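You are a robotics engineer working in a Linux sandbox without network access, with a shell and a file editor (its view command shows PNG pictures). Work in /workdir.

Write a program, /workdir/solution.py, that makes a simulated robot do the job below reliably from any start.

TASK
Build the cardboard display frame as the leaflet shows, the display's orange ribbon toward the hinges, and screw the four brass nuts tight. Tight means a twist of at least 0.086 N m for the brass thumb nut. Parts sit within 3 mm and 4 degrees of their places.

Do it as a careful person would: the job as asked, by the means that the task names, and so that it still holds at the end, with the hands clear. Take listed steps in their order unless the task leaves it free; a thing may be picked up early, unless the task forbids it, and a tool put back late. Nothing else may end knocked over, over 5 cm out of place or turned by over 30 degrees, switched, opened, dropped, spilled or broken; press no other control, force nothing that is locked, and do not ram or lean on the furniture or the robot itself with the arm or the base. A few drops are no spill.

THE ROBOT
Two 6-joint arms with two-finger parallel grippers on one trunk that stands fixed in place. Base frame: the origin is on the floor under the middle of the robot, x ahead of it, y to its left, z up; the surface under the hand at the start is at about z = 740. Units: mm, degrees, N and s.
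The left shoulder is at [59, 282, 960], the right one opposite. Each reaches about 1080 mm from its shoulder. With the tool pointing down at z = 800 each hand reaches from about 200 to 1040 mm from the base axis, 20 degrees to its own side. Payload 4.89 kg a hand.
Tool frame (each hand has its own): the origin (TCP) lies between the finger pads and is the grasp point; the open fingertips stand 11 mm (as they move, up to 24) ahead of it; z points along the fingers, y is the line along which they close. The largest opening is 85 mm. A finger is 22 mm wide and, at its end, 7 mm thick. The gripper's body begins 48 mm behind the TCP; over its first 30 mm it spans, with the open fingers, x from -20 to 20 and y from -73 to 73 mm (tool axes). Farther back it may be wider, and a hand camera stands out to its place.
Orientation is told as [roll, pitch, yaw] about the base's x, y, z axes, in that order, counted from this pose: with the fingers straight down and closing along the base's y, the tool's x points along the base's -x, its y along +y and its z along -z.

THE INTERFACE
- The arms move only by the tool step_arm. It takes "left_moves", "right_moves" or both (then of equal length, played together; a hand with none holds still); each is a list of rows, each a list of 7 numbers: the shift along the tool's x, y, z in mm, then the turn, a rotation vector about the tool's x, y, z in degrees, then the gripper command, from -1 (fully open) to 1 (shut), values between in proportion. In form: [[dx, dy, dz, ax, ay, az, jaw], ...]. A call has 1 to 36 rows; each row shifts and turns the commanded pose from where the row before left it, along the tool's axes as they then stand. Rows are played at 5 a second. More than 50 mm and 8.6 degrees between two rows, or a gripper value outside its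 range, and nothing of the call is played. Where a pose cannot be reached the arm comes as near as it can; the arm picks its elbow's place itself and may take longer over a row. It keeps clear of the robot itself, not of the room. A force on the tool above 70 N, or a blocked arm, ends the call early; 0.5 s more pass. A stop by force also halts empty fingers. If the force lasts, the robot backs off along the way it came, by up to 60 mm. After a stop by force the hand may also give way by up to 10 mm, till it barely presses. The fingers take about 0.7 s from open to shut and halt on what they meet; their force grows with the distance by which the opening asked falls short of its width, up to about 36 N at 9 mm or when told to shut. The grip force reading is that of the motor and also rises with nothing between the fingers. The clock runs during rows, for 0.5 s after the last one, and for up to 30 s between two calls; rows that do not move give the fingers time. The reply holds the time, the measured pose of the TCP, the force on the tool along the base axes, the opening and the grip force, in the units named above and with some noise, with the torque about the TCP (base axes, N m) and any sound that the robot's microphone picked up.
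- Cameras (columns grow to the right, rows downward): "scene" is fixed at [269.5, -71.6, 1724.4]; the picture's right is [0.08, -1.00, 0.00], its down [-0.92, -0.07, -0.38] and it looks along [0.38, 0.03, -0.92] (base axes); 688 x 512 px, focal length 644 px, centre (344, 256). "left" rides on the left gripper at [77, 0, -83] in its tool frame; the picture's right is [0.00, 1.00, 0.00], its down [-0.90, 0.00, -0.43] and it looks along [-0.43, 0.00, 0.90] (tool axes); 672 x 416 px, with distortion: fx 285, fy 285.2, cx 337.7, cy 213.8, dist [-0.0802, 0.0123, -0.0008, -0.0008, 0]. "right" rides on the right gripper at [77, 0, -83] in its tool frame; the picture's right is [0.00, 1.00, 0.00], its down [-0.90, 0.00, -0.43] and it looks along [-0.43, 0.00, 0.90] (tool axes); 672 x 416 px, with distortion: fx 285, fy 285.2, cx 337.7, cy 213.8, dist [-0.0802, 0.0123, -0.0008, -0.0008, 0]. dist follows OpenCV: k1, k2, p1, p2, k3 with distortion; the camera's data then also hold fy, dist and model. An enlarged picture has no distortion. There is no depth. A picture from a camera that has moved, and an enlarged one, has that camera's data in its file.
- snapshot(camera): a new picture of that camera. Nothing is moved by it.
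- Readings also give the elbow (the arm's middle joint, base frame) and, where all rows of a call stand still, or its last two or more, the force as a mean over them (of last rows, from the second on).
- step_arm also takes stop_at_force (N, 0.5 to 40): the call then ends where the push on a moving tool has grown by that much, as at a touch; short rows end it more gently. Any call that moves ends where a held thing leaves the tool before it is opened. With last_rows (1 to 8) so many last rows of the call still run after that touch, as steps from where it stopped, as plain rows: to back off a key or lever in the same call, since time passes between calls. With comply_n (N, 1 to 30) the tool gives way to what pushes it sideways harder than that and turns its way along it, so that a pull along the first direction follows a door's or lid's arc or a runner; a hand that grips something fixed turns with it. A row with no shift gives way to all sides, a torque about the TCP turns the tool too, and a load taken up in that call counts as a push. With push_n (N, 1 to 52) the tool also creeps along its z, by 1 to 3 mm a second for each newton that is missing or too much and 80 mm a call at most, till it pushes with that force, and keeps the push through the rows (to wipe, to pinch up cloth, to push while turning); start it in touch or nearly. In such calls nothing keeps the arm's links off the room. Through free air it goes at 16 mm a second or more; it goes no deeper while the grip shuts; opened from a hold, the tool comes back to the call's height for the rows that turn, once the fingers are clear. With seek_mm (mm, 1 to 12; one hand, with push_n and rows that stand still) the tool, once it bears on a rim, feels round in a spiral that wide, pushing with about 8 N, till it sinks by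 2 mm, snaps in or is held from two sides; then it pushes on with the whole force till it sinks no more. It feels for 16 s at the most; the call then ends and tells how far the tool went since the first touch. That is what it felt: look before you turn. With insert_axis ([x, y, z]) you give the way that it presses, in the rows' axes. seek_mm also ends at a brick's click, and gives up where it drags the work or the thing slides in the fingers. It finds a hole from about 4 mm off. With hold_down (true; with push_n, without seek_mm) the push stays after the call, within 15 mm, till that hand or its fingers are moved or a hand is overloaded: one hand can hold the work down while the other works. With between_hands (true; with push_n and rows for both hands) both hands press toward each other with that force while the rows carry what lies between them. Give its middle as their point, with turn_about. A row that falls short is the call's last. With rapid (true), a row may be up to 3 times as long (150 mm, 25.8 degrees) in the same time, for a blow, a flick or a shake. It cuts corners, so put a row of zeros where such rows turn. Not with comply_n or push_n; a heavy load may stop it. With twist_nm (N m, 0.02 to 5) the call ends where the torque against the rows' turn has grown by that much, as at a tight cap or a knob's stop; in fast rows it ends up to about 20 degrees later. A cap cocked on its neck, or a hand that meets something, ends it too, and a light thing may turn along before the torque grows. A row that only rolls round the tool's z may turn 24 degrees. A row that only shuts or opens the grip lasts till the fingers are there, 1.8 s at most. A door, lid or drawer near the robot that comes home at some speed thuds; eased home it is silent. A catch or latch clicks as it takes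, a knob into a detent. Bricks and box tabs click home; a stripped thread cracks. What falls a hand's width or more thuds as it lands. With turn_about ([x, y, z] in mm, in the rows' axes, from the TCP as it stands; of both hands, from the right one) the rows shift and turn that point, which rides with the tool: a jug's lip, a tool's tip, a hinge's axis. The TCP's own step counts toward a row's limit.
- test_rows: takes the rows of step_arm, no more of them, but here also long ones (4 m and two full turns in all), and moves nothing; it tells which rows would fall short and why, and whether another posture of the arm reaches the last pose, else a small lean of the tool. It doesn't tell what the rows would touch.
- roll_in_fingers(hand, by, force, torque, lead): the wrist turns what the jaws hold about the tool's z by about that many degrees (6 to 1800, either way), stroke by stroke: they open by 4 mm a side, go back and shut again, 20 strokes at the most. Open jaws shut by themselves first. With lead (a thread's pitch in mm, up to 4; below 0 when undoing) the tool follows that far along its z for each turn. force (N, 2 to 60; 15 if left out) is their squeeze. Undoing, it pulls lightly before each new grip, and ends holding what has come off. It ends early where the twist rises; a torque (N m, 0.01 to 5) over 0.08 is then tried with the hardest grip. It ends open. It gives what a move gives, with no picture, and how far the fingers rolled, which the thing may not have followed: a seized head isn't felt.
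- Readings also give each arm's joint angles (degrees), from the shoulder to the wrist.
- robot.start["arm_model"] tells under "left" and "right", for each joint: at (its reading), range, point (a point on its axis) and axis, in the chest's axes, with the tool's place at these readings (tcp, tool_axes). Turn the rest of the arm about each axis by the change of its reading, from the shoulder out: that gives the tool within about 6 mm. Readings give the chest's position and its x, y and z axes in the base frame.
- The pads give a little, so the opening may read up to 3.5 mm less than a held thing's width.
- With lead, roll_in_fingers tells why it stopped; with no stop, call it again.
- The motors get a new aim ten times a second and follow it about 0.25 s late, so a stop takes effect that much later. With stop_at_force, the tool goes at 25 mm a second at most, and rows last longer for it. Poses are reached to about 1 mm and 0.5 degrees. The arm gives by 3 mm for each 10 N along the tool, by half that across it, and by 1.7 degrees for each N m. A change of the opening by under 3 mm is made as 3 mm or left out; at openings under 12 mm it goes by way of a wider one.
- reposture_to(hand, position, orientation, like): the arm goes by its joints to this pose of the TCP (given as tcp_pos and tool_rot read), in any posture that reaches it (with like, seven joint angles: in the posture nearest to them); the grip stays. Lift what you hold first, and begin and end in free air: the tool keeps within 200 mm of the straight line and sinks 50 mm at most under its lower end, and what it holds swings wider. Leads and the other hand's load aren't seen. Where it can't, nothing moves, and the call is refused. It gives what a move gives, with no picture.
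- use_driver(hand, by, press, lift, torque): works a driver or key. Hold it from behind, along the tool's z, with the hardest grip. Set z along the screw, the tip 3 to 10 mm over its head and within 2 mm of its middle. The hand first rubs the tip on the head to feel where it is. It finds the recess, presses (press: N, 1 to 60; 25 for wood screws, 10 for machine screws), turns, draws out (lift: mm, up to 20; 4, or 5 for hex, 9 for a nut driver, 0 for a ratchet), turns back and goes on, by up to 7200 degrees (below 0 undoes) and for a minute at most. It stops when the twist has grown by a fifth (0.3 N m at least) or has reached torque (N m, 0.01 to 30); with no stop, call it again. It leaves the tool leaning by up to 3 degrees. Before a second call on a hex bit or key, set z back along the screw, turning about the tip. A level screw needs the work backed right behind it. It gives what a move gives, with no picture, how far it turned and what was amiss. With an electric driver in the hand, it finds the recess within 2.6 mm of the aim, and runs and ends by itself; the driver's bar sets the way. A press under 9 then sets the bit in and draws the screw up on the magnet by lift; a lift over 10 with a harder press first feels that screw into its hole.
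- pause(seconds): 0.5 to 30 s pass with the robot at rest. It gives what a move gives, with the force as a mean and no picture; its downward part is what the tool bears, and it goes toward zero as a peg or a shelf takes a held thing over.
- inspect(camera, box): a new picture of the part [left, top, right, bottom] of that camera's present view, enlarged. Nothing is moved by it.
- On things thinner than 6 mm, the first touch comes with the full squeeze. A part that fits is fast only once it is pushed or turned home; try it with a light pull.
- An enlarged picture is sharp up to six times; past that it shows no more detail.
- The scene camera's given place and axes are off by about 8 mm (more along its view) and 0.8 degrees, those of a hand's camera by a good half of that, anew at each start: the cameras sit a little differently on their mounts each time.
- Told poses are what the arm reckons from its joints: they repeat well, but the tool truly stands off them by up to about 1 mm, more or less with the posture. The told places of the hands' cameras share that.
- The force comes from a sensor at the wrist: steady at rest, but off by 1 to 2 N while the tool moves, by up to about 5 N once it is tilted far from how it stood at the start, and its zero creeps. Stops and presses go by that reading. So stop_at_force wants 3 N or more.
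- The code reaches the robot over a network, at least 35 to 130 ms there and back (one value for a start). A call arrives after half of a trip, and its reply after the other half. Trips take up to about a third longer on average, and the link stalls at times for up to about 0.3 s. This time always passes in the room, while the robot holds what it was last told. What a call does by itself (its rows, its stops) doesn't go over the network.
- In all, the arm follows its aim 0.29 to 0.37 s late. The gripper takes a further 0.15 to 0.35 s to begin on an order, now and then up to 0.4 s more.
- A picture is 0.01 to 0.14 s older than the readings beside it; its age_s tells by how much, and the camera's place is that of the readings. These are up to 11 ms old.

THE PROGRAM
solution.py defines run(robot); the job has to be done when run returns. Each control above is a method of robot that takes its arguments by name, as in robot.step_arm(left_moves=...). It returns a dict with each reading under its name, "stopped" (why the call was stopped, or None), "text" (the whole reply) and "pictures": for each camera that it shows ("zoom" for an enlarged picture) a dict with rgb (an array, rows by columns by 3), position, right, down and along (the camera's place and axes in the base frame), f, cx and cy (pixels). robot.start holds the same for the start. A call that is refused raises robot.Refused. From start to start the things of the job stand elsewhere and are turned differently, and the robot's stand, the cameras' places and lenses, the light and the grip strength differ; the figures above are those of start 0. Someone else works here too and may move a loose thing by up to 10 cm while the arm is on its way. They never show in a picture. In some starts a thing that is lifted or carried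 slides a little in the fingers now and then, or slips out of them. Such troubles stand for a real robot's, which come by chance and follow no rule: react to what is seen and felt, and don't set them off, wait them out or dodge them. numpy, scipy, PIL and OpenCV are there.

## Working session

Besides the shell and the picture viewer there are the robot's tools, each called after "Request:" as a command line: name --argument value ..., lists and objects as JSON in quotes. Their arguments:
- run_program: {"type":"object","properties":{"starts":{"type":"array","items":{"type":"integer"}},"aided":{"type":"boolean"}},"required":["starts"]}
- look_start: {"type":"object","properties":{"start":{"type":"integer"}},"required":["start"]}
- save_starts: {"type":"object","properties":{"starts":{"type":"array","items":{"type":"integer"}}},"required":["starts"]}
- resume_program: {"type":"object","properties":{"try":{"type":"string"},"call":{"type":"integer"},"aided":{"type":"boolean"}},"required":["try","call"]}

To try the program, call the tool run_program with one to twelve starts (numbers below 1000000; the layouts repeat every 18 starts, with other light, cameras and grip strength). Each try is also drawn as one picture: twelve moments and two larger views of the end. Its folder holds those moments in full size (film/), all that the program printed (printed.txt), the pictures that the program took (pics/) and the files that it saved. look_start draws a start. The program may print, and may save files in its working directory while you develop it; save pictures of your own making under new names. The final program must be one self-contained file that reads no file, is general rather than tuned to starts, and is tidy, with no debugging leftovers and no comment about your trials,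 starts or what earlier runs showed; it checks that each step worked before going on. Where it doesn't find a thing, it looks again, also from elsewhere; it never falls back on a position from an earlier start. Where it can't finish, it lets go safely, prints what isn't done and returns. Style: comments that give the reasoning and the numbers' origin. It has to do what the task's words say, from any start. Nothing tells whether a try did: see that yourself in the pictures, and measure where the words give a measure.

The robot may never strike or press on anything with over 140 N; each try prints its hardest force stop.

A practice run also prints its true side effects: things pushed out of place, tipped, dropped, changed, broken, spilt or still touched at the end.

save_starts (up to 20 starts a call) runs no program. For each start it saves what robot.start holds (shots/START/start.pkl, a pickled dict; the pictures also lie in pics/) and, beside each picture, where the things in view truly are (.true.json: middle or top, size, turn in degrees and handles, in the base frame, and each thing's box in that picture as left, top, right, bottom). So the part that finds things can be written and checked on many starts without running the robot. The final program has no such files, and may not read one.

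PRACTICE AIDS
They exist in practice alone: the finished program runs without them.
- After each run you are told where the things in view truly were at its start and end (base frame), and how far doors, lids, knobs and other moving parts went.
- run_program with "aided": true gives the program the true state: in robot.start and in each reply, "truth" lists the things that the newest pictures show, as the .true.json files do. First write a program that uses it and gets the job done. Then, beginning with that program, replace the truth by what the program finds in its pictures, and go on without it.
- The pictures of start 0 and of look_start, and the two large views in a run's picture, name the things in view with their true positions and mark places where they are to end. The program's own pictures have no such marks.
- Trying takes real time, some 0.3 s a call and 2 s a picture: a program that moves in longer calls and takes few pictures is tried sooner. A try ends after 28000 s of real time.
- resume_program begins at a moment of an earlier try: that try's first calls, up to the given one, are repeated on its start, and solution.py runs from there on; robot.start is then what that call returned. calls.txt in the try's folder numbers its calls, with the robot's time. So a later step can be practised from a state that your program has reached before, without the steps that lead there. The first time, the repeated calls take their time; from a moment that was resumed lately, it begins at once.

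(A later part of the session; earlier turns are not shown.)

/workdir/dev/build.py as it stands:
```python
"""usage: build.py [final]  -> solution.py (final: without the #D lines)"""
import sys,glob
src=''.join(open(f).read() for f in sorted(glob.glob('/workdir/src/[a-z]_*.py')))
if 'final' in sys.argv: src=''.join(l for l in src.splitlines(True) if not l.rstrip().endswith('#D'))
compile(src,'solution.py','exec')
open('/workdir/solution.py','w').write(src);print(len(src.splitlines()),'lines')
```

```bash
cd /workdir; cat src/f_nuts.py
```

```text
# ---------------------------------------------------------------- the nuts

# Open, the fingers pass the knurl by 5.5 mm a side; 5 mm under its width they hold it with about 20 N.
NUT_OPENING, NUT_SQUEEZE = 27.0, 11.0
# Leans at which camera and knuckles stay clear of the table.
LEANS = np.arange(-25.0, 51.0, 5.0)
# A stroke uses nearly the whole range of the last joint, in rows of 24 degrees.
STROKE_ROWS = 13
STROKE_ADVANCE = NUT_PITCH * STROKE_ROWS * 24.0 / 360.0
# The height over the plate of a nut's middle when it is down on the bezel.
SEATED = LAYERS[-1][1] - NUT_BOTTOM
# The twist aimed at (N m) is well over the 0.086 asked, for the sensor's error. A weak grip slips
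# just short of it, and then has to show the lesser one.
FULL_TWIST, LEAST_TWIST = 0.14, 0.10


def nut_depth(axis_z):
    """How far a nut reaches below its middle, for this upward part of its axis."""
    slant = np.sqrt(1.0 - np.minimum(axis_z ** 2, 1.0))
    return np.maximum(NUT_TOP * np.abs(axis_z) + 7.6 * slant, -NUT_BOTTOM * axis_z + 5.2 * slant)


def keeps(reference, level_weight, height_weight):
    """Conditions for a fit from one view: the nut stays near this place, and keeps this axis."""
    def conditions(frame):
        shift = (frame[:3, 3] - reference[:3, 3]) * [level_weight, level_weight, height_weight]
        return np.concatenate([shift, 0.15 * np.degrees(frame[:3, 2] - reference[:3, 2])])
    return conditions


class Ground:
    """How far each place around a nut is from anything but bare table."""

    def __init__(self, views, nut, table_z):
        plans = [Plan([view], np.array([*nut[:2, 3], table_z + 2.0]), 160.0, 2.0) for view in views]
        self.points = plans[0].points
        # Fingers and shadows move between the views; what lies on the table does not.
        clutter = np.all([plan.clutter() for plan in plans], axis=0)
        clutter &= np.linalg.norm(self.points[..., :2] - nut[:2, 3], axis=-1) > 10.0
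        clutter = ndimage.binary_opening(clutter, np.ones((2, 2)))
        self.room = 2.0 * ndimage.distance_transform_edt(np.pad(~clutter, 1))[1:-1, 1:-1]

    def crowding(self, point, yaw):
        """How much stands where the open fingers would come down."""
        feet = carry(flat_pose(point, yaw), grid_points((-11, -4, 4, 11), (-20, -15, -10, 10, 15, 20)))
        index = np.rint((feet - self.points[0, 0])[:, :2] / 2.0).astype(int)
        return np.maximum(0.0, 4.0 - self.room[index[:, 0], index[:, 1]]).mean()

    def free_places(self, near):
        """Bare places with room for the fingers, the roomy and near ones first."""
        points, room = self.points[::4, ::4].reshape(-1, 3), self.room[::4, ::4].ravel()
        score = np.minimum(room, 40.0) - 0.08 * np.linalg.norm(points - near, axis=1)
        return [points[index] for index in np.argsort(-score) if room[index] > 20.0]


class Fastener:
    """Puts a nut on each stud and screws it tight."""

    def __init__(self, bench):
        self.bench, self.room = bench, bench.room
        # Places where nuts seem to lie, and one entry for each count against a place.
        self.spots, self.misses = [], []
        # The studs, by number, whose nuts are on their threads, and those that are finished.
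        self.begun, self.tight = set(), set()

    def fasten_all(self):
        """All four nuts are begun before any is tightened. The frame lies loose on the table,
        so for the tightening one hand holds it down while the other turns."""
        bench, self.room.stack_height = self.bench, 42.0
        for _ in range(50):
            if len(self.begun) < len(HOLES) and bench.attempt(self.next_nut) is False:
                break
        left, right = bench.arms
        right_end = 1 if bench.plate[1, 0] < 0 else -1
        for worker, holder, end in ((right, left, right_end), (left, right, -right_end)):
            for _ in range(4):
                studs = [k for k in sorted(self.begun - self.tight) if HOLES[k, 0] * end > 0]
                if studs:
                    bench.attempt(self.tighten_end, worker, holder, end, studs)

    def stud(self, k, height):
        return carry(self.bench.plate, HOLES[k] + height * UP)

    def find_spots(self):
        """Places off the finished studs that may be nuts. Each failure at a place counts against it,
        three times if nothing like a nut showed there; the search goes on till a likely place is found."""
        bench, self.spots = self.bench, []
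        for views, _, seen in bench.overviews():
            taken = [carry(plate, HOLES[k] + SEATED * UP) for k in self.begun for plate in (seen, bench.plate)]
            self.spots += [spot for spot in NUT.spots(bench.table_plan(views, 1.0))
                           if all(np.linalg.norm(np.cross(unit(spot - views[0].eye), spot - nut)) > 16.0 for nut in taken)
                           and np.linalg.norm(spot - seen[:3, 3]) < 450.0 and self.missed(spot) < 9]
            self.spots.sort(key=self.missed)
            log("spots", [s[:2].round().tolist() for s in self.spots])  #D
            if self.spots and self.missed(self.spots[0]) < 3:
                break
        bench.stale = False

    def missed(self, spot):
        return sum(np.linalg.norm(spot - miss) < 15.0 for miss in self.misses)

    def next_nut(self):
        """Takes one nut a step further: onto a stud, or first upright and within easy reach.
        Gives False when there is none left to be found."""
        bench = self.bench
        if bench.stale or not self.spots or self.missed(self.spots[0]):
            self.find_spots()
        if not self.spots:
            return False
        spot = self.spots.pop(0)
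        arm = bench.use(min(bench.arms, key=lambda arm: arm.strain(pose(spot + 60.0 * UP, TOOL_DOWN)) - arm.outward * spot[1] / 100))
        bench.measure_stack(arm)
        swing = 14.0 * self.missed(spot)
        # The counts are entered beforehand, and taken back as the steps succeed.
        self.misses += [spot] * 3
        middle, wides, nears = self.sight(arm, spot, swing)
        del self.misses[-2:]
        nut, share = NUT.find_pose(nears, middle)
        log("nut", arm.side, fmt(nut), "share %.2f" % share, middle.round(1))  #D
        if share < 0.45:
            raise Trouble("what seemed to be a nut does not show as one from close by")
        self.room.include(nut[:3, 3] + NUT_RADIUS * heading(np.arange(0.0, 360.0, 45.0)))
        for k in range(len(HOLES)):
            if level_gap(pose(self.stud(k, 0.0)), nut) < 3.0 and self.on_stud(arm, k, nut[:3, 3]) is not None:
                return True
        ground = Ground(wides, nut, bench.table_z)
        held, lean = self.pick(arm, nut, ground)
        self.misses.pop()
        free = [k for k in range(len(HOLES)) if k not in self.begun and self.room.allows(arm, self.turning_pose(arm, self.stud(k, 70.0)))]
        # For turning, it must lie along the tool's axis with half its knurl between the pads.
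        if free and tilt_of(held) > 174.0 and abs(held[0, 3]) < 2.5 and held[2, 3] < finger_reach(2 * NUT_RADIUS) + 0.5:
            self.begin(arm, held, max(free, key=lambda k: -arm.outward * self.stud(k, 0.0)[1]))
        else:
            self.lay_anew(arm, ground, held, lean)
        return True

    def sight(self, arm, spot, swing):
        """Looks from two sides, which tells a nut from a drawing of one. Gives its place and the wide
        and near views. swing turns both viewpoints round it, for a new look after a failure."""
        arm.opening = FULL_OPEN
        wides, nears, points = [], [], []
        for side in (-50.0, 50.0):
            arm.travel(self.room.viewpoint(arm, spot, 105.0, arm.bearing(spot) + swing + side))
            wides.append(arm.look([spot], 110.0))
            seen = NUT.spots(Plan(wides[-1:], spot, 60.0, 1.0))
            spot = min(seen, key=lambda point, spot=spot: np.linalg.norm(point - spot), default=None)
            if spot is None:
                raise Trouble("no nut lies where one seemed to be")
            points.append(spot)
            nears.append(arm.look([spot], 22.0))
        middle, miss = crossing([view.eye for view in wides], points)
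        log("   crossing", middle.round(1), "miss %.1f" % miss)  #D
        # The two rays must meet, above the table and no higher than a nut on a stud.
        if miss > 4.0 or not 1.0 < middle[2] - self.bench.table_z < 50.0:
            raise Trouble("no nut lies where one seemed to be")
        return middle, wides, nears

    def grips(self, arm, nut, ground):
        """Grips across the knurl, best first: the tool's pose, and the lean at which to set the nut
        down again. A change of lean between taking and setting down tips the nut by as much."""
        middle, axis = nut[:3, 3], nut[:3, 2]
        standing = abs(axis[2]) > 0.97
        support = middle[2] - nut_depth(axis[2])
        # On the peg strip, 8 mm high, the fingertips stay above the pegs' 6 mm.
        floor = support + (6.8 if 5.0 < support - self.bench.table_z < 11.0 else 0.8)
        azimuth = np.degrees(np.arctan2(axis[1], axis[0]))
        along_knurl = np.linspace(-NUT_TOP, NUT_TOP, 10)
        options = []
        sines, cosines = np.sin(np.radians(LEANS)), np.cos(np.radians(LEANS))
        for yaw, aside in itertools.product(np.arange(0.0, 360.0, 15.0) if standing else (azimuth, azimuth + 180.0), (0, -3, 3, -6, 6)):
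            crowding = ground.crowding(middle + aside * heading(yaw), yaw)
            tipped = np.degrees(np.arctan2(axis @ heading(yaw), axis[2]))
            for lean, sin, cos in zip(LEANS, sines, cosines):
                depth = min(3.5 if standing else 5.0, (middle[2] - floor - 11.0 * abs(sin) - aside * sin) / cos)
                covered = (depth + along_knurl * np.cos(np.radians(tipped - lean)) > 0.0).sum()
                if covered < 5:
                    continue
                left = np.radians(np.abs(wrap(tipped + LEANS - lean)))
                fall = np.maximum(0.0, depth * cosines + 11.0 * np.abs(sines) + aside * sines - nut_depth(np.cos(left)))
                # Costs are in degrees of tilt left over; a drop, a lean and a shallow or crowded grip add to them.
                costs = np.degrees(left) + 1.5 * fall + 0.1 * np.abs(LEANS)
                axes = tool_axes(yaw, lean)
                tool = pose(middle - axes @ [aside, 0.0, finger_reach(2 * NUT_RADIUS) - depth], axes)
                cost = costs.min() - covered + 0.1 * abs(lean) + 0.3 * abs(aside) + 15.0 * crowding
                # An upright nut that is taken straight and centred needs no setting down.
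                cost -= 10.0 * (axis[2] > 0.97 and lean == aside == 0)
                options.append((cost + abs(wrap(yaw - arm.bearing(middle) - 40.0)) / 100, tool, LEANS[costs.argmin()]))
        chosen = []
        for _, tool, lean in sorted(options, key=lambda option: option[0]):
            distinct = all(abs(tool[:3, 1] @ other[:3, 1]) < 0.8 for other, _ in chosen)
            if distinct and self.room.allows(arm, tool) and self.room.allows(arm, raised(tool, 40.0)):
                chosen.append((tool, lean))
        return chosen

    def pick(self, arm, nut, ground):
        """Takes up the nut with the first grip that finds room. Gives the nut's pose in the tool's
        frame and that grip's lean for setting down."""
        for tool, lean in self.grips(arm, nut, ground):
            arm.opening = NUT_OPENING
            arm.travel(raised(tool, 25.0))
            seen, share = fit([arm.look([nut[:3, 3]], 20.0)], NUT, nut, conditions=keeps(nut, 0.0, 3.0))
            log("   over nut", fmt(seen), "share %.2f" % share, "tool", fmt(tool), "put lean", lean)  #D
            if share < 0.45 or gap(seen, nut)[0] > 4.0:
                raise Trouble("the nut is no longer where it was seen")
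            tool = pose(seen[:3, 3] - nut[:3, 3]) @ tool
            arm.settle(raised(tool, 18.0))
            if arm.lower(tool, 4.0):
                # On something as low as the peg strip the tips still reach 3 mm down the knurl.
                if arm.tool[2, 3] > tool[2, 3] + 1.8 and fingertips(arm.tool, NUT_OPENING)[:, 2].max() > seen[2, 3] + 1.5:
                    arm.rise(25.0)
                    continue
                arm.rise(0.8)
            if not 13.5 < arm.grip(NUT_SQUEEZE) < 17.0:
                raise Trouble(f"the fingers closed to {arm.read('grip_width')} mm, not on the nut")
            arm.way_back, held = arm.tool, inverse(arm.tool) @ seen
            held[1, 3] = 0.0
            arm.rise(30.0)
            return self.held_pose(arm, held), lean
        return self.pinch(arm, nut, ground), 0.0

    def pinch(self, arm, nut, ground):
        """Takes up a hemmed-in nut from its freest side, however that turns it between the pads:
        it measures 12 mm from face to face and 19 across its corners. Gives its rough pose in the hand."""
        middle = nut[:3, 3] + (finger_reach(2 * NUT_RADIUS) - 4.0) * UP
        options = [(middle + aside * heading(yaw), yaw) for aside in (0, 4, -4, 8, -8) for yaw in np.arange(0.0, 360.0, 10.0)]
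        tools = (pose(point, tool_axes(yaw)) for point, yaw in sorted(options, key=lambda option: ground.crowding(*option)))
        tool = next((tool for tool in tools if self.room.allows(arm, tool) and self.room.allows(arm, raised(tool, 40.0))), None)
        if tool is None:
            raise Trouble("the nut lies out of reach")
        log("   pinch", fmt(tool), (tool[:3, 3] - middle).round(1))  #D
        arm.opening = NUT_OPENING
        arm.travel(raised(tool, 25.0))
        if arm.lower(tool, 4.0) or not 9.5 < arm.grip(7.0) < 20.0:
            raise Trouble("the fingers find no way to the nut")
        arm.way_back, held = arm.tool, inverse(arm.tool) @ nut
        log("   pinched", arm.read("grip_width"), arm.read("grip_force"))  #D
        arm.rise(30.0)
        return held

    @staticmethod
    def held_pose(arm, held):
        """Where the nut lies in the hand now. One view tells its distance poorly, so it is taken
        to lie as deep between the pads as it did, as far as the picture allows."""
        view = arm.look([carry(arm.tool, held[:3, 3])], 20.0)
        expected = arm.tool_at(view) @ held
        frame, share = fit([view], NUT, expected, (4.0,) + NUT.reaches, keeps(expected, 0.0, 2.0))
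        free = fit([view], NUT, frame)[0]  #D
        log("   nut held", fmt(inverse(arm.tool_at(view)) @ frame), "share %.2f" % share, "was", held[:3, 3].round(2), "free", fmt(inverse(arm.tool_at(view)) @ free), "w", arm.read("grip_width"), arm.read("grip_force"))  #D
        if share < 0.45:
            raise Trouble("the nut is not in the hand as it was")
        return inverse(arm.tool_at(view)) @ frame

    def lay_anew(self, arm, ground, held, lean):
        """Sets the nut down on bare table near the plate, from where it is taken again."""
        bench = self.bench
        for place in ground.free_places(bench.plate[:3, 3])[:150]:
            if min(other.strain(pose(place + 60.0 * UP, TOOL_DOWN)) for other in bench.arms) > 0.0:
                continue
            for swing in sorted(range(-150, 151, 30), key=abs):
                axes = tool_axes(yaw_of(arm.aim) + 180.0 + swing, lean)
                tool = pose(place - axes @ held[:3, 3], axes)
                lowest = min(fingertips(tool, 2 * NUT_RADIUS)[:, 2].min(), place[2] - nut_depth((tool @ held)[2, 2]))
                tool = raised(tool, bench.table_z - lowest)
                if self.room.allows(arm, tool) and self.room.allows(arm, raised(tool, 55.0)):
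                    log("   lay anew", fmt(tool), "nut", fmt(tool @ held))  #D
                    arm.travel(raised(tool, 20.0), hang=6.0)
                    arm.lower(raised(tool, -3.0), 3.5)
                    arm.way_back = None
                    arm.grip(NUT_OPENING + 6.0)
                    arm.rise(30.0)
                    self.spots.insert(0, place + 8.0 * UP)
                    return
        raise Trouble("there is no free place to set the nut down")

    @staticmethod
    def turning_pose(arm, point):
        """Fingers down, the last joint wound back for a whole stroke."""
        return pose(point, tool_axes(arm.bearing(point) + 12.0 * STROKE_ROWS))

    def begin(self, arm, held, k):
        """Sets the nut on the stud, whose tip enters it by 3 mm, and gives it two strokes."""
        over = self.turning_pose(arm, self.stud(k, STUD_TOP - NUT_BOTTOM))
        # From 22 mm up the camera sees the stud past the nut.
        arm.travel(raised(over @ pose(-held[:3, 3]), 22.0), hang=6.0)
        over = pose(self.bench.stud_shift(arm, HOLES[k:k + 1])) @ over
        for _ in range(4):
            held = self.held_pose(arm, held)
            if (over @ held)[2, 2] < np.cos(np.radians(6.0)):
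                raise Trouble("the nut lies aslant in the fingers")
            touching = over @ pose(-held[:3, 3])
            arm.settle(raised(touching, 4.0))
            touched = arm.lower(raised(arm.aim, -11.0), 4.0)
            sunk = touching[2, 3] - arm.tool[2, 3]
            log("   on stud", k, "touched", touched, "sunk %.2f" % sunk, (arm.tool[:2, 3] - touching[:2, 3]).round(2), arm.read("wrist_force"))  #D
            if not touched:
                raise Trouble("the nut met no stud")
            if sunk > 1.5:
                break
            # It stood on the tip, which tells how deep it really lies between the pads.
            held[2, 3] -= sunk
            arm.rise(7.0)
        else:
            raise Trouble("the nut does not go onto the stud")
        arm.way_back = None
        self.wind(arm, 2, held[:3, 3])
        left_at = carry(arm.tool, held[:3, 3])
        arm.rise(25.0)
        if self.on_stud(arm, k, left_at) is None:
            raise Trouble("the nut does not sit on its stud")

    @staticmethod
    def wind(arm, strokes, centre=(0.0, 0.0, 0.0)):
        """Turns the nut clockwise, stroke by stroke, following its thread down, until it resists.
        centre is the nut's place in the tool's frame. Ends open; tells whether it resisted."""
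        start, angles = arm.aim @ pose(centre), 24.0 * np.arange(STROKE_ROWS + 1)
        for stroke in range(strokes):
            depths = stroke * STROKE_ADVANCE + NUT_PITCH * angles / 360.0
            if stroke:
                # The way back starts from where the hand truly is, so that errors do not add up.
                arm.aim = arm.tool
                if arm.play([start @ nudge([0, 0, depths[0], 0, 0, angle]) @ inverse(pose(centre)) for angle in angles[::-1]]):
                    raise Trouble(f"the open hand was stopped beside the nut ({arm.reply['stopped']})")
            if arm.opening != NUT_SQUEEZE and not 13.5 < arm.grip(NUT_SQUEEZE) < 17.5:
                raise Trouble(f"the fingers closed to {arm.read('grip_width')} mm, not on the nut")
            forward = [start @ nudge([0, 0, depth, 0, 0, angle]) @ inverse(pose(centre)) for depth, angle in zip(depths, angles)]
            # Running down takes up to 0.05 N m.
            stopped = arm.play(forward, twist_nm=0.09)
            log("   stroke", stroke, arm.tool[:3, 3].round(1), arm.read("wrist_force"), arm.read("wrist_torque"), arm.read("grip_width"))  #D
            arm.grip(NUT_OPENING)
            if stopped:
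                return True
        return False

    def on_stud(self, arm, k, middle):
        """The pose of the nut that stands upright on this stud, or None. Notes which it was.
        middle is where to expect it, as the hand drags the loose frame a little."""
        arm.opening = max(arm.opening, NUT_OPENING + 16.0)
        arm.travel(self.room.viewpoint(arm, middle, 65.0, yaw_of(arm.aim) + 180.0))
        nut, share = fit([arm.look([middle], 20.0)], NUT, pose(middle), (4.0,) + NUT.reaches, keeps(pose(middle), 1.0, 0.3))
        log("   nut on stud", k, fmt(inverse(self.bench.plate @ pose(HOLES[k])) @ nut), "share %.2f" % share, "off expected", (nut[:3, 3] - middle).round(2))  #D
        if share < 0.5 or level_gap(nut, pose(middle)) > 3.5 or tilt_of(nut) > 7.0:
            self.begun.discard(k)
            return None
        self.begun.add(k)
        return nut

    def hold_frame(self, arm, end):
        """Shut fingertips press with 10 N on the bezel's end bar, between two studs. The hand leans
        45 degrees outward, which leaves the other one room to turn."""
        plate = self.bench.plate
        arm.opening = 0.0
        for swing, (yaw, roll) in itertools.product((0, -25, 25, -50, 50), ((90, 45), (-90, -45))):
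            axes = tool_axes(yaw_of(plate) + 90.0 * (1 + end) + swing + yaw, 0.0, roll)
            tool = pose(carry(plate, [64.0 * end, 0.0, 0.0]) - finger_reach(0.0) * axes[:, 2], axes)
            tool = raised(tool, plate[2, 3] + self.bench.stack_top - fingertips(tool, 0.0)[:, 2].min())
            if self.room.allows(arm, raised(tool, 8.0)) and self.room.allows(arm, raised(tool, 35.0)):
                arm.travel(arm.cleared(tool))
                touched = arm.lower(raised(tool, -9.0), 4.0)
                log("holder", arm.side, touched, fmt(arm.tool), "vs", fmt(tool))  #D
                if not touched or abs(arm.tool[2, 3] - tool[2, 3]) > 6.0:
                    raise Trouble("the holding hand does not find the bezel's top")
                arm.play([arm.aim] * 5, push_n=10.0, hold_down=True, insert_axis=(-axes[2]).round(4).tolist())
                return
        raise Trouble(f"the {arm.side} hand cannot reach the frame to hold it")

    def tighten_end(self, worker, holder, end, studs):
        """Tightens the nuts at one end of the frame while the other end is held down."""
        bench = self.bench
        if bench.stale:
            next(bench.overviews())
            bench.stale = False
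        bench.measure_stack(bench.use(worker), end)
        self.hold_frame(holder, -end)
        for k in studs:
            self.tighten(worker, k, end)
        bench.park(worker)
        holder.rise(30.0)

    def tighten(self, arm, k, end):
        """Runs the nut down and twists it tight. It counts as tight when the wrist has felt the
        twist and the picture shows the nut down on the bezel; one just begun stands 3.5 mm higher."""
        twisted = False
        for _ in range(4):
            self.bench.measure_stack(arm, end)
            nut = self.on_stud(arm, k, self.stud(k, SEATED + 1.5))
            if nut is None:
                raise Trouble("a nut is missing from its stud")
            if twisted and nut[2, 3] < self.stud(k, SEATED + 1.8)[2]:
                self.tight.add(k)
                return
            # The fingertips end 1 mm above the knurl's lower rim.
            tool = self.turning_pose(arm, nut[:3, 3] + (finger_reach(2 * NUT_RADIUS) - 3.5) * UP)
            arm.opening = NUT_OPENING
            arm.travel(raised(tool, 15.0))
            if arm.lower(tool, 4.0):
                raise Trouble("the fingers met something beside the nut")
            arm.settle(tool)
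            # Seven strokes make 4.9 mm, more than the thread that is left.
            resisted = self.wind(arm, 7)
            twisted = resisted and self.twist(arm, FULL_TWIST, 240.0)
            if resisted and not twisted and self.twist(arm, LEAST_TWIST, 120.0):
                twisted = True
                # In case the nut has only now come down on the bezel.
                self.twist(arm, FULL_TWIST, 60.0)
            arm.rise(25.0)
        raise Trouble("a nut does not come tight")

    @staticmethod
    def twist(arm, torque, turn_by):
        """From the last joint's middle, with the hardest grip. Tells whether the torque was felt."""
        arm.move(pose(arm.aim[:3, 3], tool_axes(arm.bearing(arm.aim[:3, 3]) + 60.0)))
        stopped = arm.call("roll_in_fingers", hand=arm.side, by=turn_by, force=36.0, torque=torque, lead=NUT_PITCH)
        log("   final", [l for l in arm.reply["text"].split("\n") if l.startswith(("fingers", "strokes", "stopped"))])  #D
        arm.aim = arm.tool
        arm.grip(NUT_OPENING)
        return "torque asked" in (stopped or "")


def run(robot):
    robot = robot if type(robot).__name__ == "Replay" else Recorder(robot)  #D
    bench = Bench(robot)
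    fastener = Fastener(bench)
    if all(any(bench.attempt(bench.calibrate, arm) for _ in range(4)) for arm in bench.arms):
        Stacker(bench).lay_all()
    if bench.level == len(LAYERS):
        __import__("pickle").dump(dict(start={k: v for k, v in robot.start.items() if k != "pictures"}, pics={c: {k: v for k, v in p.items() if k != "rgb"} for c, p in robot.start["pictures"].items()}, corr=[a.correction for a in bench.arms], plate=bench.plate, ground=bench.room.ground, t=CLOCK[0]), open("state.pkl", "wb"))  #D
        fastener.fasten_all()
    for arm in bench.arms:
        bench.attempt(bench.park, arm)
    undone = [f"lay the {part.name}" for part, _ in LAYERS[bench.level:]]
    if len(fastener.tight) < len(HOLES):
        undone.append(f"screw {len(HOLES) - len(fastener.tight)} of the nuts tight")
    log("end")  #D
    print("Not done: " + ", ".join(undone) + "." if undone else "The frame is built and its four nuts are tight.")
```

```bash
cd /workdir; python dev/build.py final; grep -v "overview\|spots \[" runs/063_start712/log.txt | tail -90 | cut -c1-220
```

```text
1891 lines
882/311    outline shares [np.float64(0.86), np.float64(0.86)]
882/313    joint [725.    24.47 746.88] yaw -45.52 tilt 0.00 share 0.70
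882/313 plate left [725.    24.47 746.88] yaw -45.52 tilt 0.00 share 0.70
891/317    crossing [814.5 116.6 749.2] miss 0.1
891/317 nut left [813.9  116.51 747.59] yaw 0.02 tilt 0.39 share 0.94 [814.5 116.6 749.2]
895/318    over nut [813.66 116.18 747.56] yaw 0.01 tilt 1.08 share 1.00 tool [813.9  116.51 768.62] yaw -150.00 tilt 180.00 put lean 0.0
903/319    nut held [-0.56 -0.13 20.07] yaw -149.71 tilt 178.34 share 0.99 was [-0.36  0.   19.94] free [-1.73 -0.13 21.56] yaw -149.70 tilt 178.31 w 15.6 20.3
908/320    near studs [-0.04 -0.32  0.  ] share 1.00
908/321    nut held [-0.61 -0.07 20.15] yaw -149.69 tilt 177.66 share 0.89 was [-0.56 -0.13 20.07] free [-1.34 -0.07 21.08] yaw -149.68 tilt 177.15 w 15.6 20.9
910/321    stop left 912.0 stopped in row 4 (left hand): the force on the tool changed by as much as was asked; the commanded pose now li [ 0.5 -0.3  0.7]
912/321    on stud 0 touched True sunk 3.73 [-0.01 -0.37] [ 0.5 -0.3  0.7]
916/321    stroke 0 [795.5  -3.4 796.1] [ 0.5 -0.6  2.9] [0.02 0.1  0.02] 15.6
927/321    stroke 1 [794.9  -3.  795.7] [-2.3  1.9  2.4] [ 0.09 -0.01  0.03] 16.1
933/322    nut on stud 0 [ 0.18 -0.9  28.24] yaw 45.50 tilt 1.53 share 0.96 off expected [ 0.07 -0.01  0.66]
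948/332    outline shares [np.float64(0.9), np.float64(0.89)]
948/334    joint [725.78  24.19 746.92] yaw -46.24 tilt 0.00 share 0.60
948/334 plate left [725.78  24.19 746.92] yaw -46.24 tilt 0.00 share 0.60
956/338    crossing [659.8  15.4 750.7] miss 0.6
956/338 nut left [660.52  15.22 748.37] yaw -45.16 tilt 91.96 share 0.84 [659.8  15.4 750.7]
964/339    over nut [661.35  16.14 748.37] yaw -45.06 tilt 91.81 share 0.18 tool [664.64  19.56 768.3 ] yaw 46.48 tilt 155.00 put lean 50.0
964/339 PRINT Noticed: the nut is no longer where it was seen.
964/339 TROUBLE in next_nut
985/349    outline shares [np.float64(0.9), np.float64(0.89)]
985/351    joint [725.64  24.07 746.9 ] yaw -46.26 tilt 0.00 share 0.59
985/351 plate left [725.64  24.07 746.9 ] yaw -46.26 tilt 0.00 share 0.59
992/355    crossing [794.   -2.5 775.5] miss 0.5
992/355 nut left [794.75  -2.91 775.6 ] yaw 0.01 tilt 2.26 share 0.91 [794.   -2.5 775.5]
994/356    nut on stud 0 [-0.51  0.45 28.16] yaw 46.26 tilt 1.65 share 0.96 off expected [ 0.28 -0.03 -0.54]
1009/366    outline shares [np.float64(0.89), np.float64(0.89)]
1009/368    joint [725.64  24.42 746.66] yaw -46.21 tilt 0.00 share 0.60
1009/368 plate left [725.64  24.42 746.66] yaw -46.21 tilt 0.00 share 0.60
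1017/372    crossing [701.   95.  774.7] miss 0.1
1017/372 nut left [700.32  94.92 775.71] yaw 0.01 tilt 0.94 share 0.90 [701.   95.  774.7]
1020/373    nut on stud 3 [-0.45 -0.31 28.68] yaw 46.19 tilt 1.33 share 0.96 off expected [ 0.1   0.14 -0.37]
1032/383    outline shares [np.float64(0.86), np.float64(0.85)]
1032/385    joint [725.57  24.14 746.67] yaw -46.23 tilt 0.00 share 0.61
1032/385 plate left [725.57  24.14 746.67] yaw -46.23 tilt 0.00 share 0.61
1040/389    crossing [660.9  15.  748.6] miss 0.9
1040/389 nut left [660.69  15.   748.01] yaw -43.00 tilt 90.13 share 0.85 [660.9  15.  748.6]
1049/390    over nut [660.55  15.68 748.01] yaw -42.94 tilt 90.18 share 0.17 tool [667.06  21.86 768.08] yaw 47.11 tilt 155.00 put lean 50.0
1049/390 PRINT Noticed: the nut is no longer where it was seen.
1049/390 TROUBLE in next_nut
1069/400    outline shares [np.float64(0.84), np.float64(0.83)]
1069/402    joint [725.76  24.29 746.94] yaw -46.21 tilt 0.00 share 0.59
1069/402 plate left [725.76  24.29 746.94] yaw -46.21 tilt 0.00 share 0.59
1076/406    crossing [794.1  -2.6 774.1] miss 0.9
1076/406 nut left [794.56  -2.82 775.67] yaw -0.01 tilt 2.46 share 0.95 [794.1  -2.6 774.1]
1079/407    nut on stud 0 [-0.72  0.17 28.41] yaw 46.20 tilt 1.54 share 0.97 off expected [ 0.25  0.11 -0.33]
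1092/417    outline shares [np.float64(0.89), np.float64(0.89)]
1092/419    joint [725.63  24.17 746.84] yaw -46.23 tilt 0.00 share 0.59
1092/419 plate left [725.63  24.17 746.84] yaw -46.23 tilt 0.00 share 0.59
1101/423    crossing [700.3  94.3 778.2] miss 0.4
1101/423 nut left [700.26  94.76 776.43] yaw 0.01 tilt 1.95 share 0.90 [700.3  94.3 778.2]
1103/424    nut on stud 3 [-0.51 -0.3  28.73] yaw 46.23 tilt 1.38 share 0.99 off expected [ 0.15  0.11 -0.86]
1165/458    outline shares [np.float64(0.85), np.float64(0.85)]
1165/460    joint [725.59  24.35 746.77] yaw -46.25 tilt 0.00 share 0.61
1165/460 plate left [725.59  24.35 746.77] yaw -46.25 tilt 0.00 share 0.61
1174/464    crossing [661.   15.3 747.8] miss 0.6
1174/464 nut left [660.73  15.27 747.87] yaw -42.46 tilt 89.47 share 0.73 [661.   15.3 747.8]
1183/465    over nut [660.49  15.37 747.87] yaw -42.66 tilt 89.57 share 0.17 tool [667.15  22.06 767.91] yaw 46.62 tilt 155.00 put lean 50.0
1183/465 PRINT Noticed: the nut is no longer where it was seen.
1183/465 TROUBLE in next_nut
1251/499    outline shares [np.float64(0.88), np.float64(0.88)]
1251/501    joint [725.7   24.15 746.87] yaw -46.24 tilt 0.00 share 0.60
1251/501 plate left [725.7   24.15 746.87] yaw -46.24 tilt 0.00 share 0.60
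1251/501 PRINT Noticed: the left hand cannot get a view of [1094.  236.  752.].
1251/501 TROUBLE in next_nut
1319/535    outline shares [np.float64(0.89), np.float64(0.88)]
1319/537    joint [725.5   24.38 746.67] yaw -46.23 tilt 0.00 share 0.59
1319/537 plate left [725.5   24.38 746.67] yaw -46.23 tilt 0.00 share 0.59
1319/537 PRINT Noticed: the left hand cannot get a view of [1140.   80.  752.].
1319/537 TROUBLE in next_nut
1386/571    outline shares [np.float64(0.81), np.float64(0.81)]
1386/573    joint [725.61  24.17 746.91] yaw -46.23 tilt 0.00 share 0.60
1386/573 plate left [725.61  24.17 746.91] yaw -46.23 tilt 0.00 share 0.60
1394/577    crossing [794.   -2.4 774.6] miss 0.5
1394/577 nut left [794.73  -2.88 775.53] yaw -0.01 tilt 2.10 share 0.90 [794.   -2.4 774.6]
1396/578    nut on stud 0 [-0.67  0.34 27.84] yaw 46.21 tilt 1.85 share 0.92 off expected [ 0.09  0.11 -0.78]
1459/612    outline shares [np.float64(0.89), np.float64(0.89)]
1459/614    joint [725.56  24.22 746.62] yaw -46.23 tilt 0.00 share 0.59
1459/614 plate left [725.56  24.22 746.62] yaw -46.23 tilt 0.00 share 0.59
1468/618    crossing [700.6  94.1 776.7] miss 0.2
1468/618 nut left [700.36  94.75 775.96] yaw 0.02 tilt 1.90 share 0.93 [700.6  94.1 776.7]
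1470/619    nut on stud 3 [-0.47 -0.25 28.91] yaw 46.24 tilt 1.59 share 0.99 off expected [ 0.04  0.18 -0.44]
1531/653    outline shares [np.float64(0.78), np.float64(0.78)]
1531/655    joint [725.67  24.19 746.89] yaw -46.26 tilt 0.00 share 0.60
1531/655 plate left [725.67  24.19 746.89] yaw -46.26 tilt 0.00 share 0.60
1531/655 PRINT Noticed: the left hand cannot get a view of [1140.  138.  752.].
1531/655 TROUBLE in next_nut
1540/655 PRINT level 6 begun 3
```

```bash
cd /workdir; grep -v "overview\|spots \[" runs/063_start716/log.txt | tail -70 | cut -c1-220; cat dev/t18.py
```

```text
1023/369    nut on stud 3 [-0.45  0.07 28.51] yaw 52.01 tilt 1.84 share 1.00 off expected [-0.06  0.1   0.15]
1028/370    outline shares [np.float64(0.81), np.float64(0.82)]
1028/372    joint [649.97 -34.87 746.71] yaw -52.04 tilt 0.00 share 0.59
1028/372 plate right [649.97 -34.87 746.71] yaw -52.04 tilt 0.00 share 0.59
1031/373 PRINT Noticed: no nut lies where one seemed to be.
1031/373 TROUBLE in next_nut
1066/395    outline shares [np.float64(0.79), np.float64(0.76)]
1066/397    joint [650.01 -34.55 746.77] yaw -52.05 tilt 0.00 share 0.60
1066/397 plate right [650.01 -34.55 746.77] yaw -52.05 tilt 0.00 share 0.60
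1074/401    crossing [616.7 -76.4 746.7] miss 0.7
1074/401 nut right [616.32 -76.82 743.98] yaw -0.04 tilt 178.73 share 0.88 [616.7 -76.4 746.7]
1079/402    over nut [616.33 -76.97 743.99] yaw -0.08 tilt 176.44 share 0.74 tool [623.83 -69.31 765.97] yaw -135.00 tilt 140.00 put lean -25.0
1082/402    stop right 1083.0 stopped in row 4 (right hand): the force on the tool changed by as much as was asked; the commanded pose now l [-0.7 -1.2  2. ]
1090/403    over nut [615.54 -76.69 743.98] yaw -0.02 tilt 178.58 share 0.38 tool [623.74 -76.82 766.99] yaw -0.00 tilt 155.00 put lean 50.0
1090/403 PRINT Noticed: the nut is no longer where it was seen.
1090/403 TROUBLE in next_nut
1129/425    outline shares [np.float64(0.88), np.float64(0.87)]
1129/427    joint [650.24 -34.57 746.52] yaw -51.97 tilt 0.00 share 0.58
1129/427 plate right [650.24 -34.57 746.52] yaw -51.97 tilt 0.00 share 0.58
1137/431    crossing [631.7  36.1 777. ] miss 1.2
1137/431 nut right [632.28  38.42 775.29] yaw -0.02 tilt 2.09 share 0.98 [631.7  36.1 777. ]
1140/432    nut on stud 3 [-0.55 -0.19 28.44] yaw 51.97 tilt 1.58 share 1.00 off expected [-0.01 -0.02 -0.33]
1172/454    outline shares [np.float64(0.81), np.float64(0.8)]
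1172/456    joint [650.18 -34.51 746.7 ] yaw -51.97 tilt 0.00 share 0.57
1172/456 plate right [650.18 -34.51 746.7 ] yaw -51.97 tilt 0.00 share 0.57
1181/460    crossing [616.6 -76.1 746.2] miss 0.3
1181/460 nut right [616.47 -76.62 743.89] yaw -0.07 tilt 179.06 share 0.88 [616.6 -76.1 746.2]
1185/461    over nut [616.52 -76.24 743.92] yaw -0.06 tilt 179.48 share 0.81 tool [614.54 -83.81 766.94] yaw -105.00 tilt 155.00 put lean 50.0
1186/461    stop right 1186.8 stopped in row 3 (right hand): the force on the tool changed by as much as was asked; the commanded pose now l [-1.2 -0.3  0.6]
1193/462    over nut [615.28 -76.6  743.89] yaw -0.05 tilt 179.17 share 0.39 tool [623.91 -76.62 766.94] yaw -0.00 tilt 155.00 put lean 50.0
1193/462 PRINT Noticed: the nut is no longer where it was seen.
1193/462 TROUBLE in next_nut
1231/484    outline shares [np.float64(0.85), np.float64(0.86)]
1231/486    joint [650.19 -34.36 746.78] yaw -51.99 tilt 0.00 share 0.60
1231/486 plate right [650.19 -34.36 746.78] yaw -51.99 tilt 0.00 share 0.60
1240/490    crossing [671.9 -35.4 760.7] miss 0.1
1240/490 nut right [670.89 -33.99 767.32] yaw -67.52 tilt 98.89 share 0.22 [671.9 -35.4 760.7]
1240/490 PRINT Noticed: what seemed to be a nut does not show as one from close by.
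1240/490 TROUBLE in next_nut
1285/512    outline shares [np.float64(0.85), np.float64(0.85)]
1285/514    joint [650.26 -34.25 746.32] yaw -51.85 tilt 0.00 share 0.61
1285/514 plate left [650.26 -34.25 746.32] yaw -51.85 tilt 0.00 share 0.61
1285/514 PRINT Noticed: the left hand cannot get a view of [1052.   81.  752.].
1285/514 TROUBLE in next_nut
1347/548    outline shares [np.float64(0.78), np.float64(0.74)]
1347/550    joint [650.32 -34.41 746.57] yaw -51.94 tilt 0.00 share 0.58
1347/550 plate right [650.32 -34.41 746.57] yaw -51.94 tilt 0.00 share 0.58
1352/551 PRINT Noticed: no nut lies where one seemed to be.
1352/551 TROUBLE in next_nut
1411/585    outline shares [np.float64(0.86), np.float64(0.85)]
1411/587    joint [650.42 -34.21 746.46] yaw -51.84 tilt 0.00 share 0.63
1411/587 plate left [650.42 -34.21 746.46] yaw -51.84 tilt 0.00 share 0.63
1411/587 PRINT Noticed: the left hand cannot get a view of [1058.   56.  752.].
1411/587 TROUBLE in next_nut
1478/621    outline shares [np.float64(0.79), np.float64(0.8)]
1478/623    joint [650.19 -34.19 746.45] yaw -51.83 tilt 0.00 share 0.62
1478/623 plate left [650.19 -34.19 746.45] yaw -51.83 tilt 0.00 share 0.62
1478/623 PRINT Noticed: the left hand cannot get a view of [1053.   11.  752.].
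1478/623 TROUBLE in next_nut
1547/657    outline shares [np.float64(0.79), np.float64(0.83)]
1547/659    joint [650.42 -34.25 746.47] yaw -51.96 tilt 0.00 share 0.58
1547/659 plate right [650.42 -34.25 746.47] yaw -51.96 tilt 0.00 share 0.58
1547/659 PRINT Noticed: the right hand cannot get a view of [1068.  -28.  752.].
1547/659 TROUBLE in next_nut
1605/693    outline shares [np.float64(0.75), np.float64(0.75)]
1605/695    joint [650.33 -34.34 746.79] yaw -51.96 tilt 0.00 share 0.58
1605/695 plate right [650.33 -34.34 746.79] yaw -51.96 tilt 0.00 share 0.58
1605/695 PRINT Noticed: the right hand cannot get a view of [1020.   -4.  752.].
1605/695 TROUBLE in next_nut
1614/695 PRINT level 6 begun 3
exec(open('/workdir/dev/dbg.py').read())
L=[(600,32),(601,109),(602,32),(603,31),(604,32),(606,32)]
import ast
if len(sys.argv)>2: L=ast.literal_eval(sys.argv[2])
ims=[]
for s,k in L:
    im=shot(f'{sys.argv[1]}_start{s}',k)['rgb'][...,::-1].copy();im=cv2.resize(im,(560,347));cv2.putText(im,f'{s}/{k}',(5,20),0,.7,(0,0,255),2);ims.append(im)
while len(ims)%3: ims.append(ims[0]*0)
cv2.imwrite('view/t18.png',np.vstack([np.hstack(ims[i:i+3]) for i in range(0,len(ims),3)]))
```

```bash
cd /workdir; python dev/t18.py 063 "[(712,335),(712,337),(712,339),(716,400),(716,402),(716,403)]"; grep -n "over nut" runs/063_start712/log.txt | head -20 | cut -c1-200
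```

```text
140:391/139    over nut [910.19  44.03 747.4 ] yaw 0.01 tilt 1.45 share 1.00 tool [908.63  43.84 768.39] yaw -165.00 tilt 175.00 put lean -5.0
149:423/148    over nut [797.51  92.45 747.28] yaw 0.05 tilt 0.98 share 1.00 tool [797.81  92.53 768.33] yaw -150.00 tilt 180.00 put lean 0.0
161:470/166    over nut [757.67  -3.23 769.33] yaw -45.46 tilt 88.05 share 0.43 tool [749.37 -11.13 789.3 ] yaw -137.43 tilt 155.00 put lean 50.0
171:502/183    over nut [600.84 -64.51 747.33] yaw -0.01 tilt 1.19 share 0.99 tool [601.12 -64.59 768.38] yaw -120.00 tilt 180.00 put lean 0.0
185:558/195    over nut [563.8  -30.5  746.85] yaw 0.01 tilt 1.47 share 1.00 tool [563.88 -30.89 767.89] yaw -105.00 tilt 180.00 put lean 0.0
197:603/213    over nut [603.58   7.58 755.79] yaw 0.03 tilt 1.45 share 0.94 tool [603.87   7.6  779.62] yaw 150.00 tilt 180.00 put lean 0.0
211:666/225    over nut [ 616.67 -108.76  746.92] yaw 0.01 tilt 1.34 share 0.96 tool [ 616.74 -109.07  767.97] yaw -105.00 tilt 180.00 put lean 0.0
223:719/243    over nut [660.31  15.58 748.  ] yaw -43.05 tilt 91.40 share 0.16 tool [664.64  19.61 767.97] yaw 47.40 tilt 155.00 put lean 50.0
253:810/292    over nut [757.38  -3.49 769.3 ] yaw -48.07 tilt 91.30 share 0.60 tool [748.45 -11.72 789.4 ] yaw -136.16 tilt 155.00 put lean 50.0
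264:853/309    over nut [760.27  -4.97 768.99] yaw 34.65 tilt 92.93 share 0.58 tool [765.03 -12.74 789.01] yaw -58.24 tilt 155.00 put lean 50.0
273:895/318    over nut [813.66 116.18 747.56] yaw 0.01 tilt 1.08 share 1.00 tool [813.9  116.51 768.62] yaw -150.00 tilt 180.00 put lean 0.0
289:964/339    over nut [661.35  16.14 748.37] yaw -45.06 tilt 91.81 share 0.18 tool [664.64  19.56 768.3 ] yaw 46.48 tilt 155.00 put lean 50.0
315:1049/390    over nut [660.55  15.68 748.01] yaw -42.94 tilt 90.18 share 0.17 tool [667.06  21.86 768.08] yaw 47.11 tilt 155.00 put lean 50.0
353:1183/465    over nut [660.49  15.37 747.87] yaw -42.66 tilt 89.57 share 0.17 tool [667.15  22.06 767.91] yaw 46.62 tilt 155.00 put lean 50.0
```

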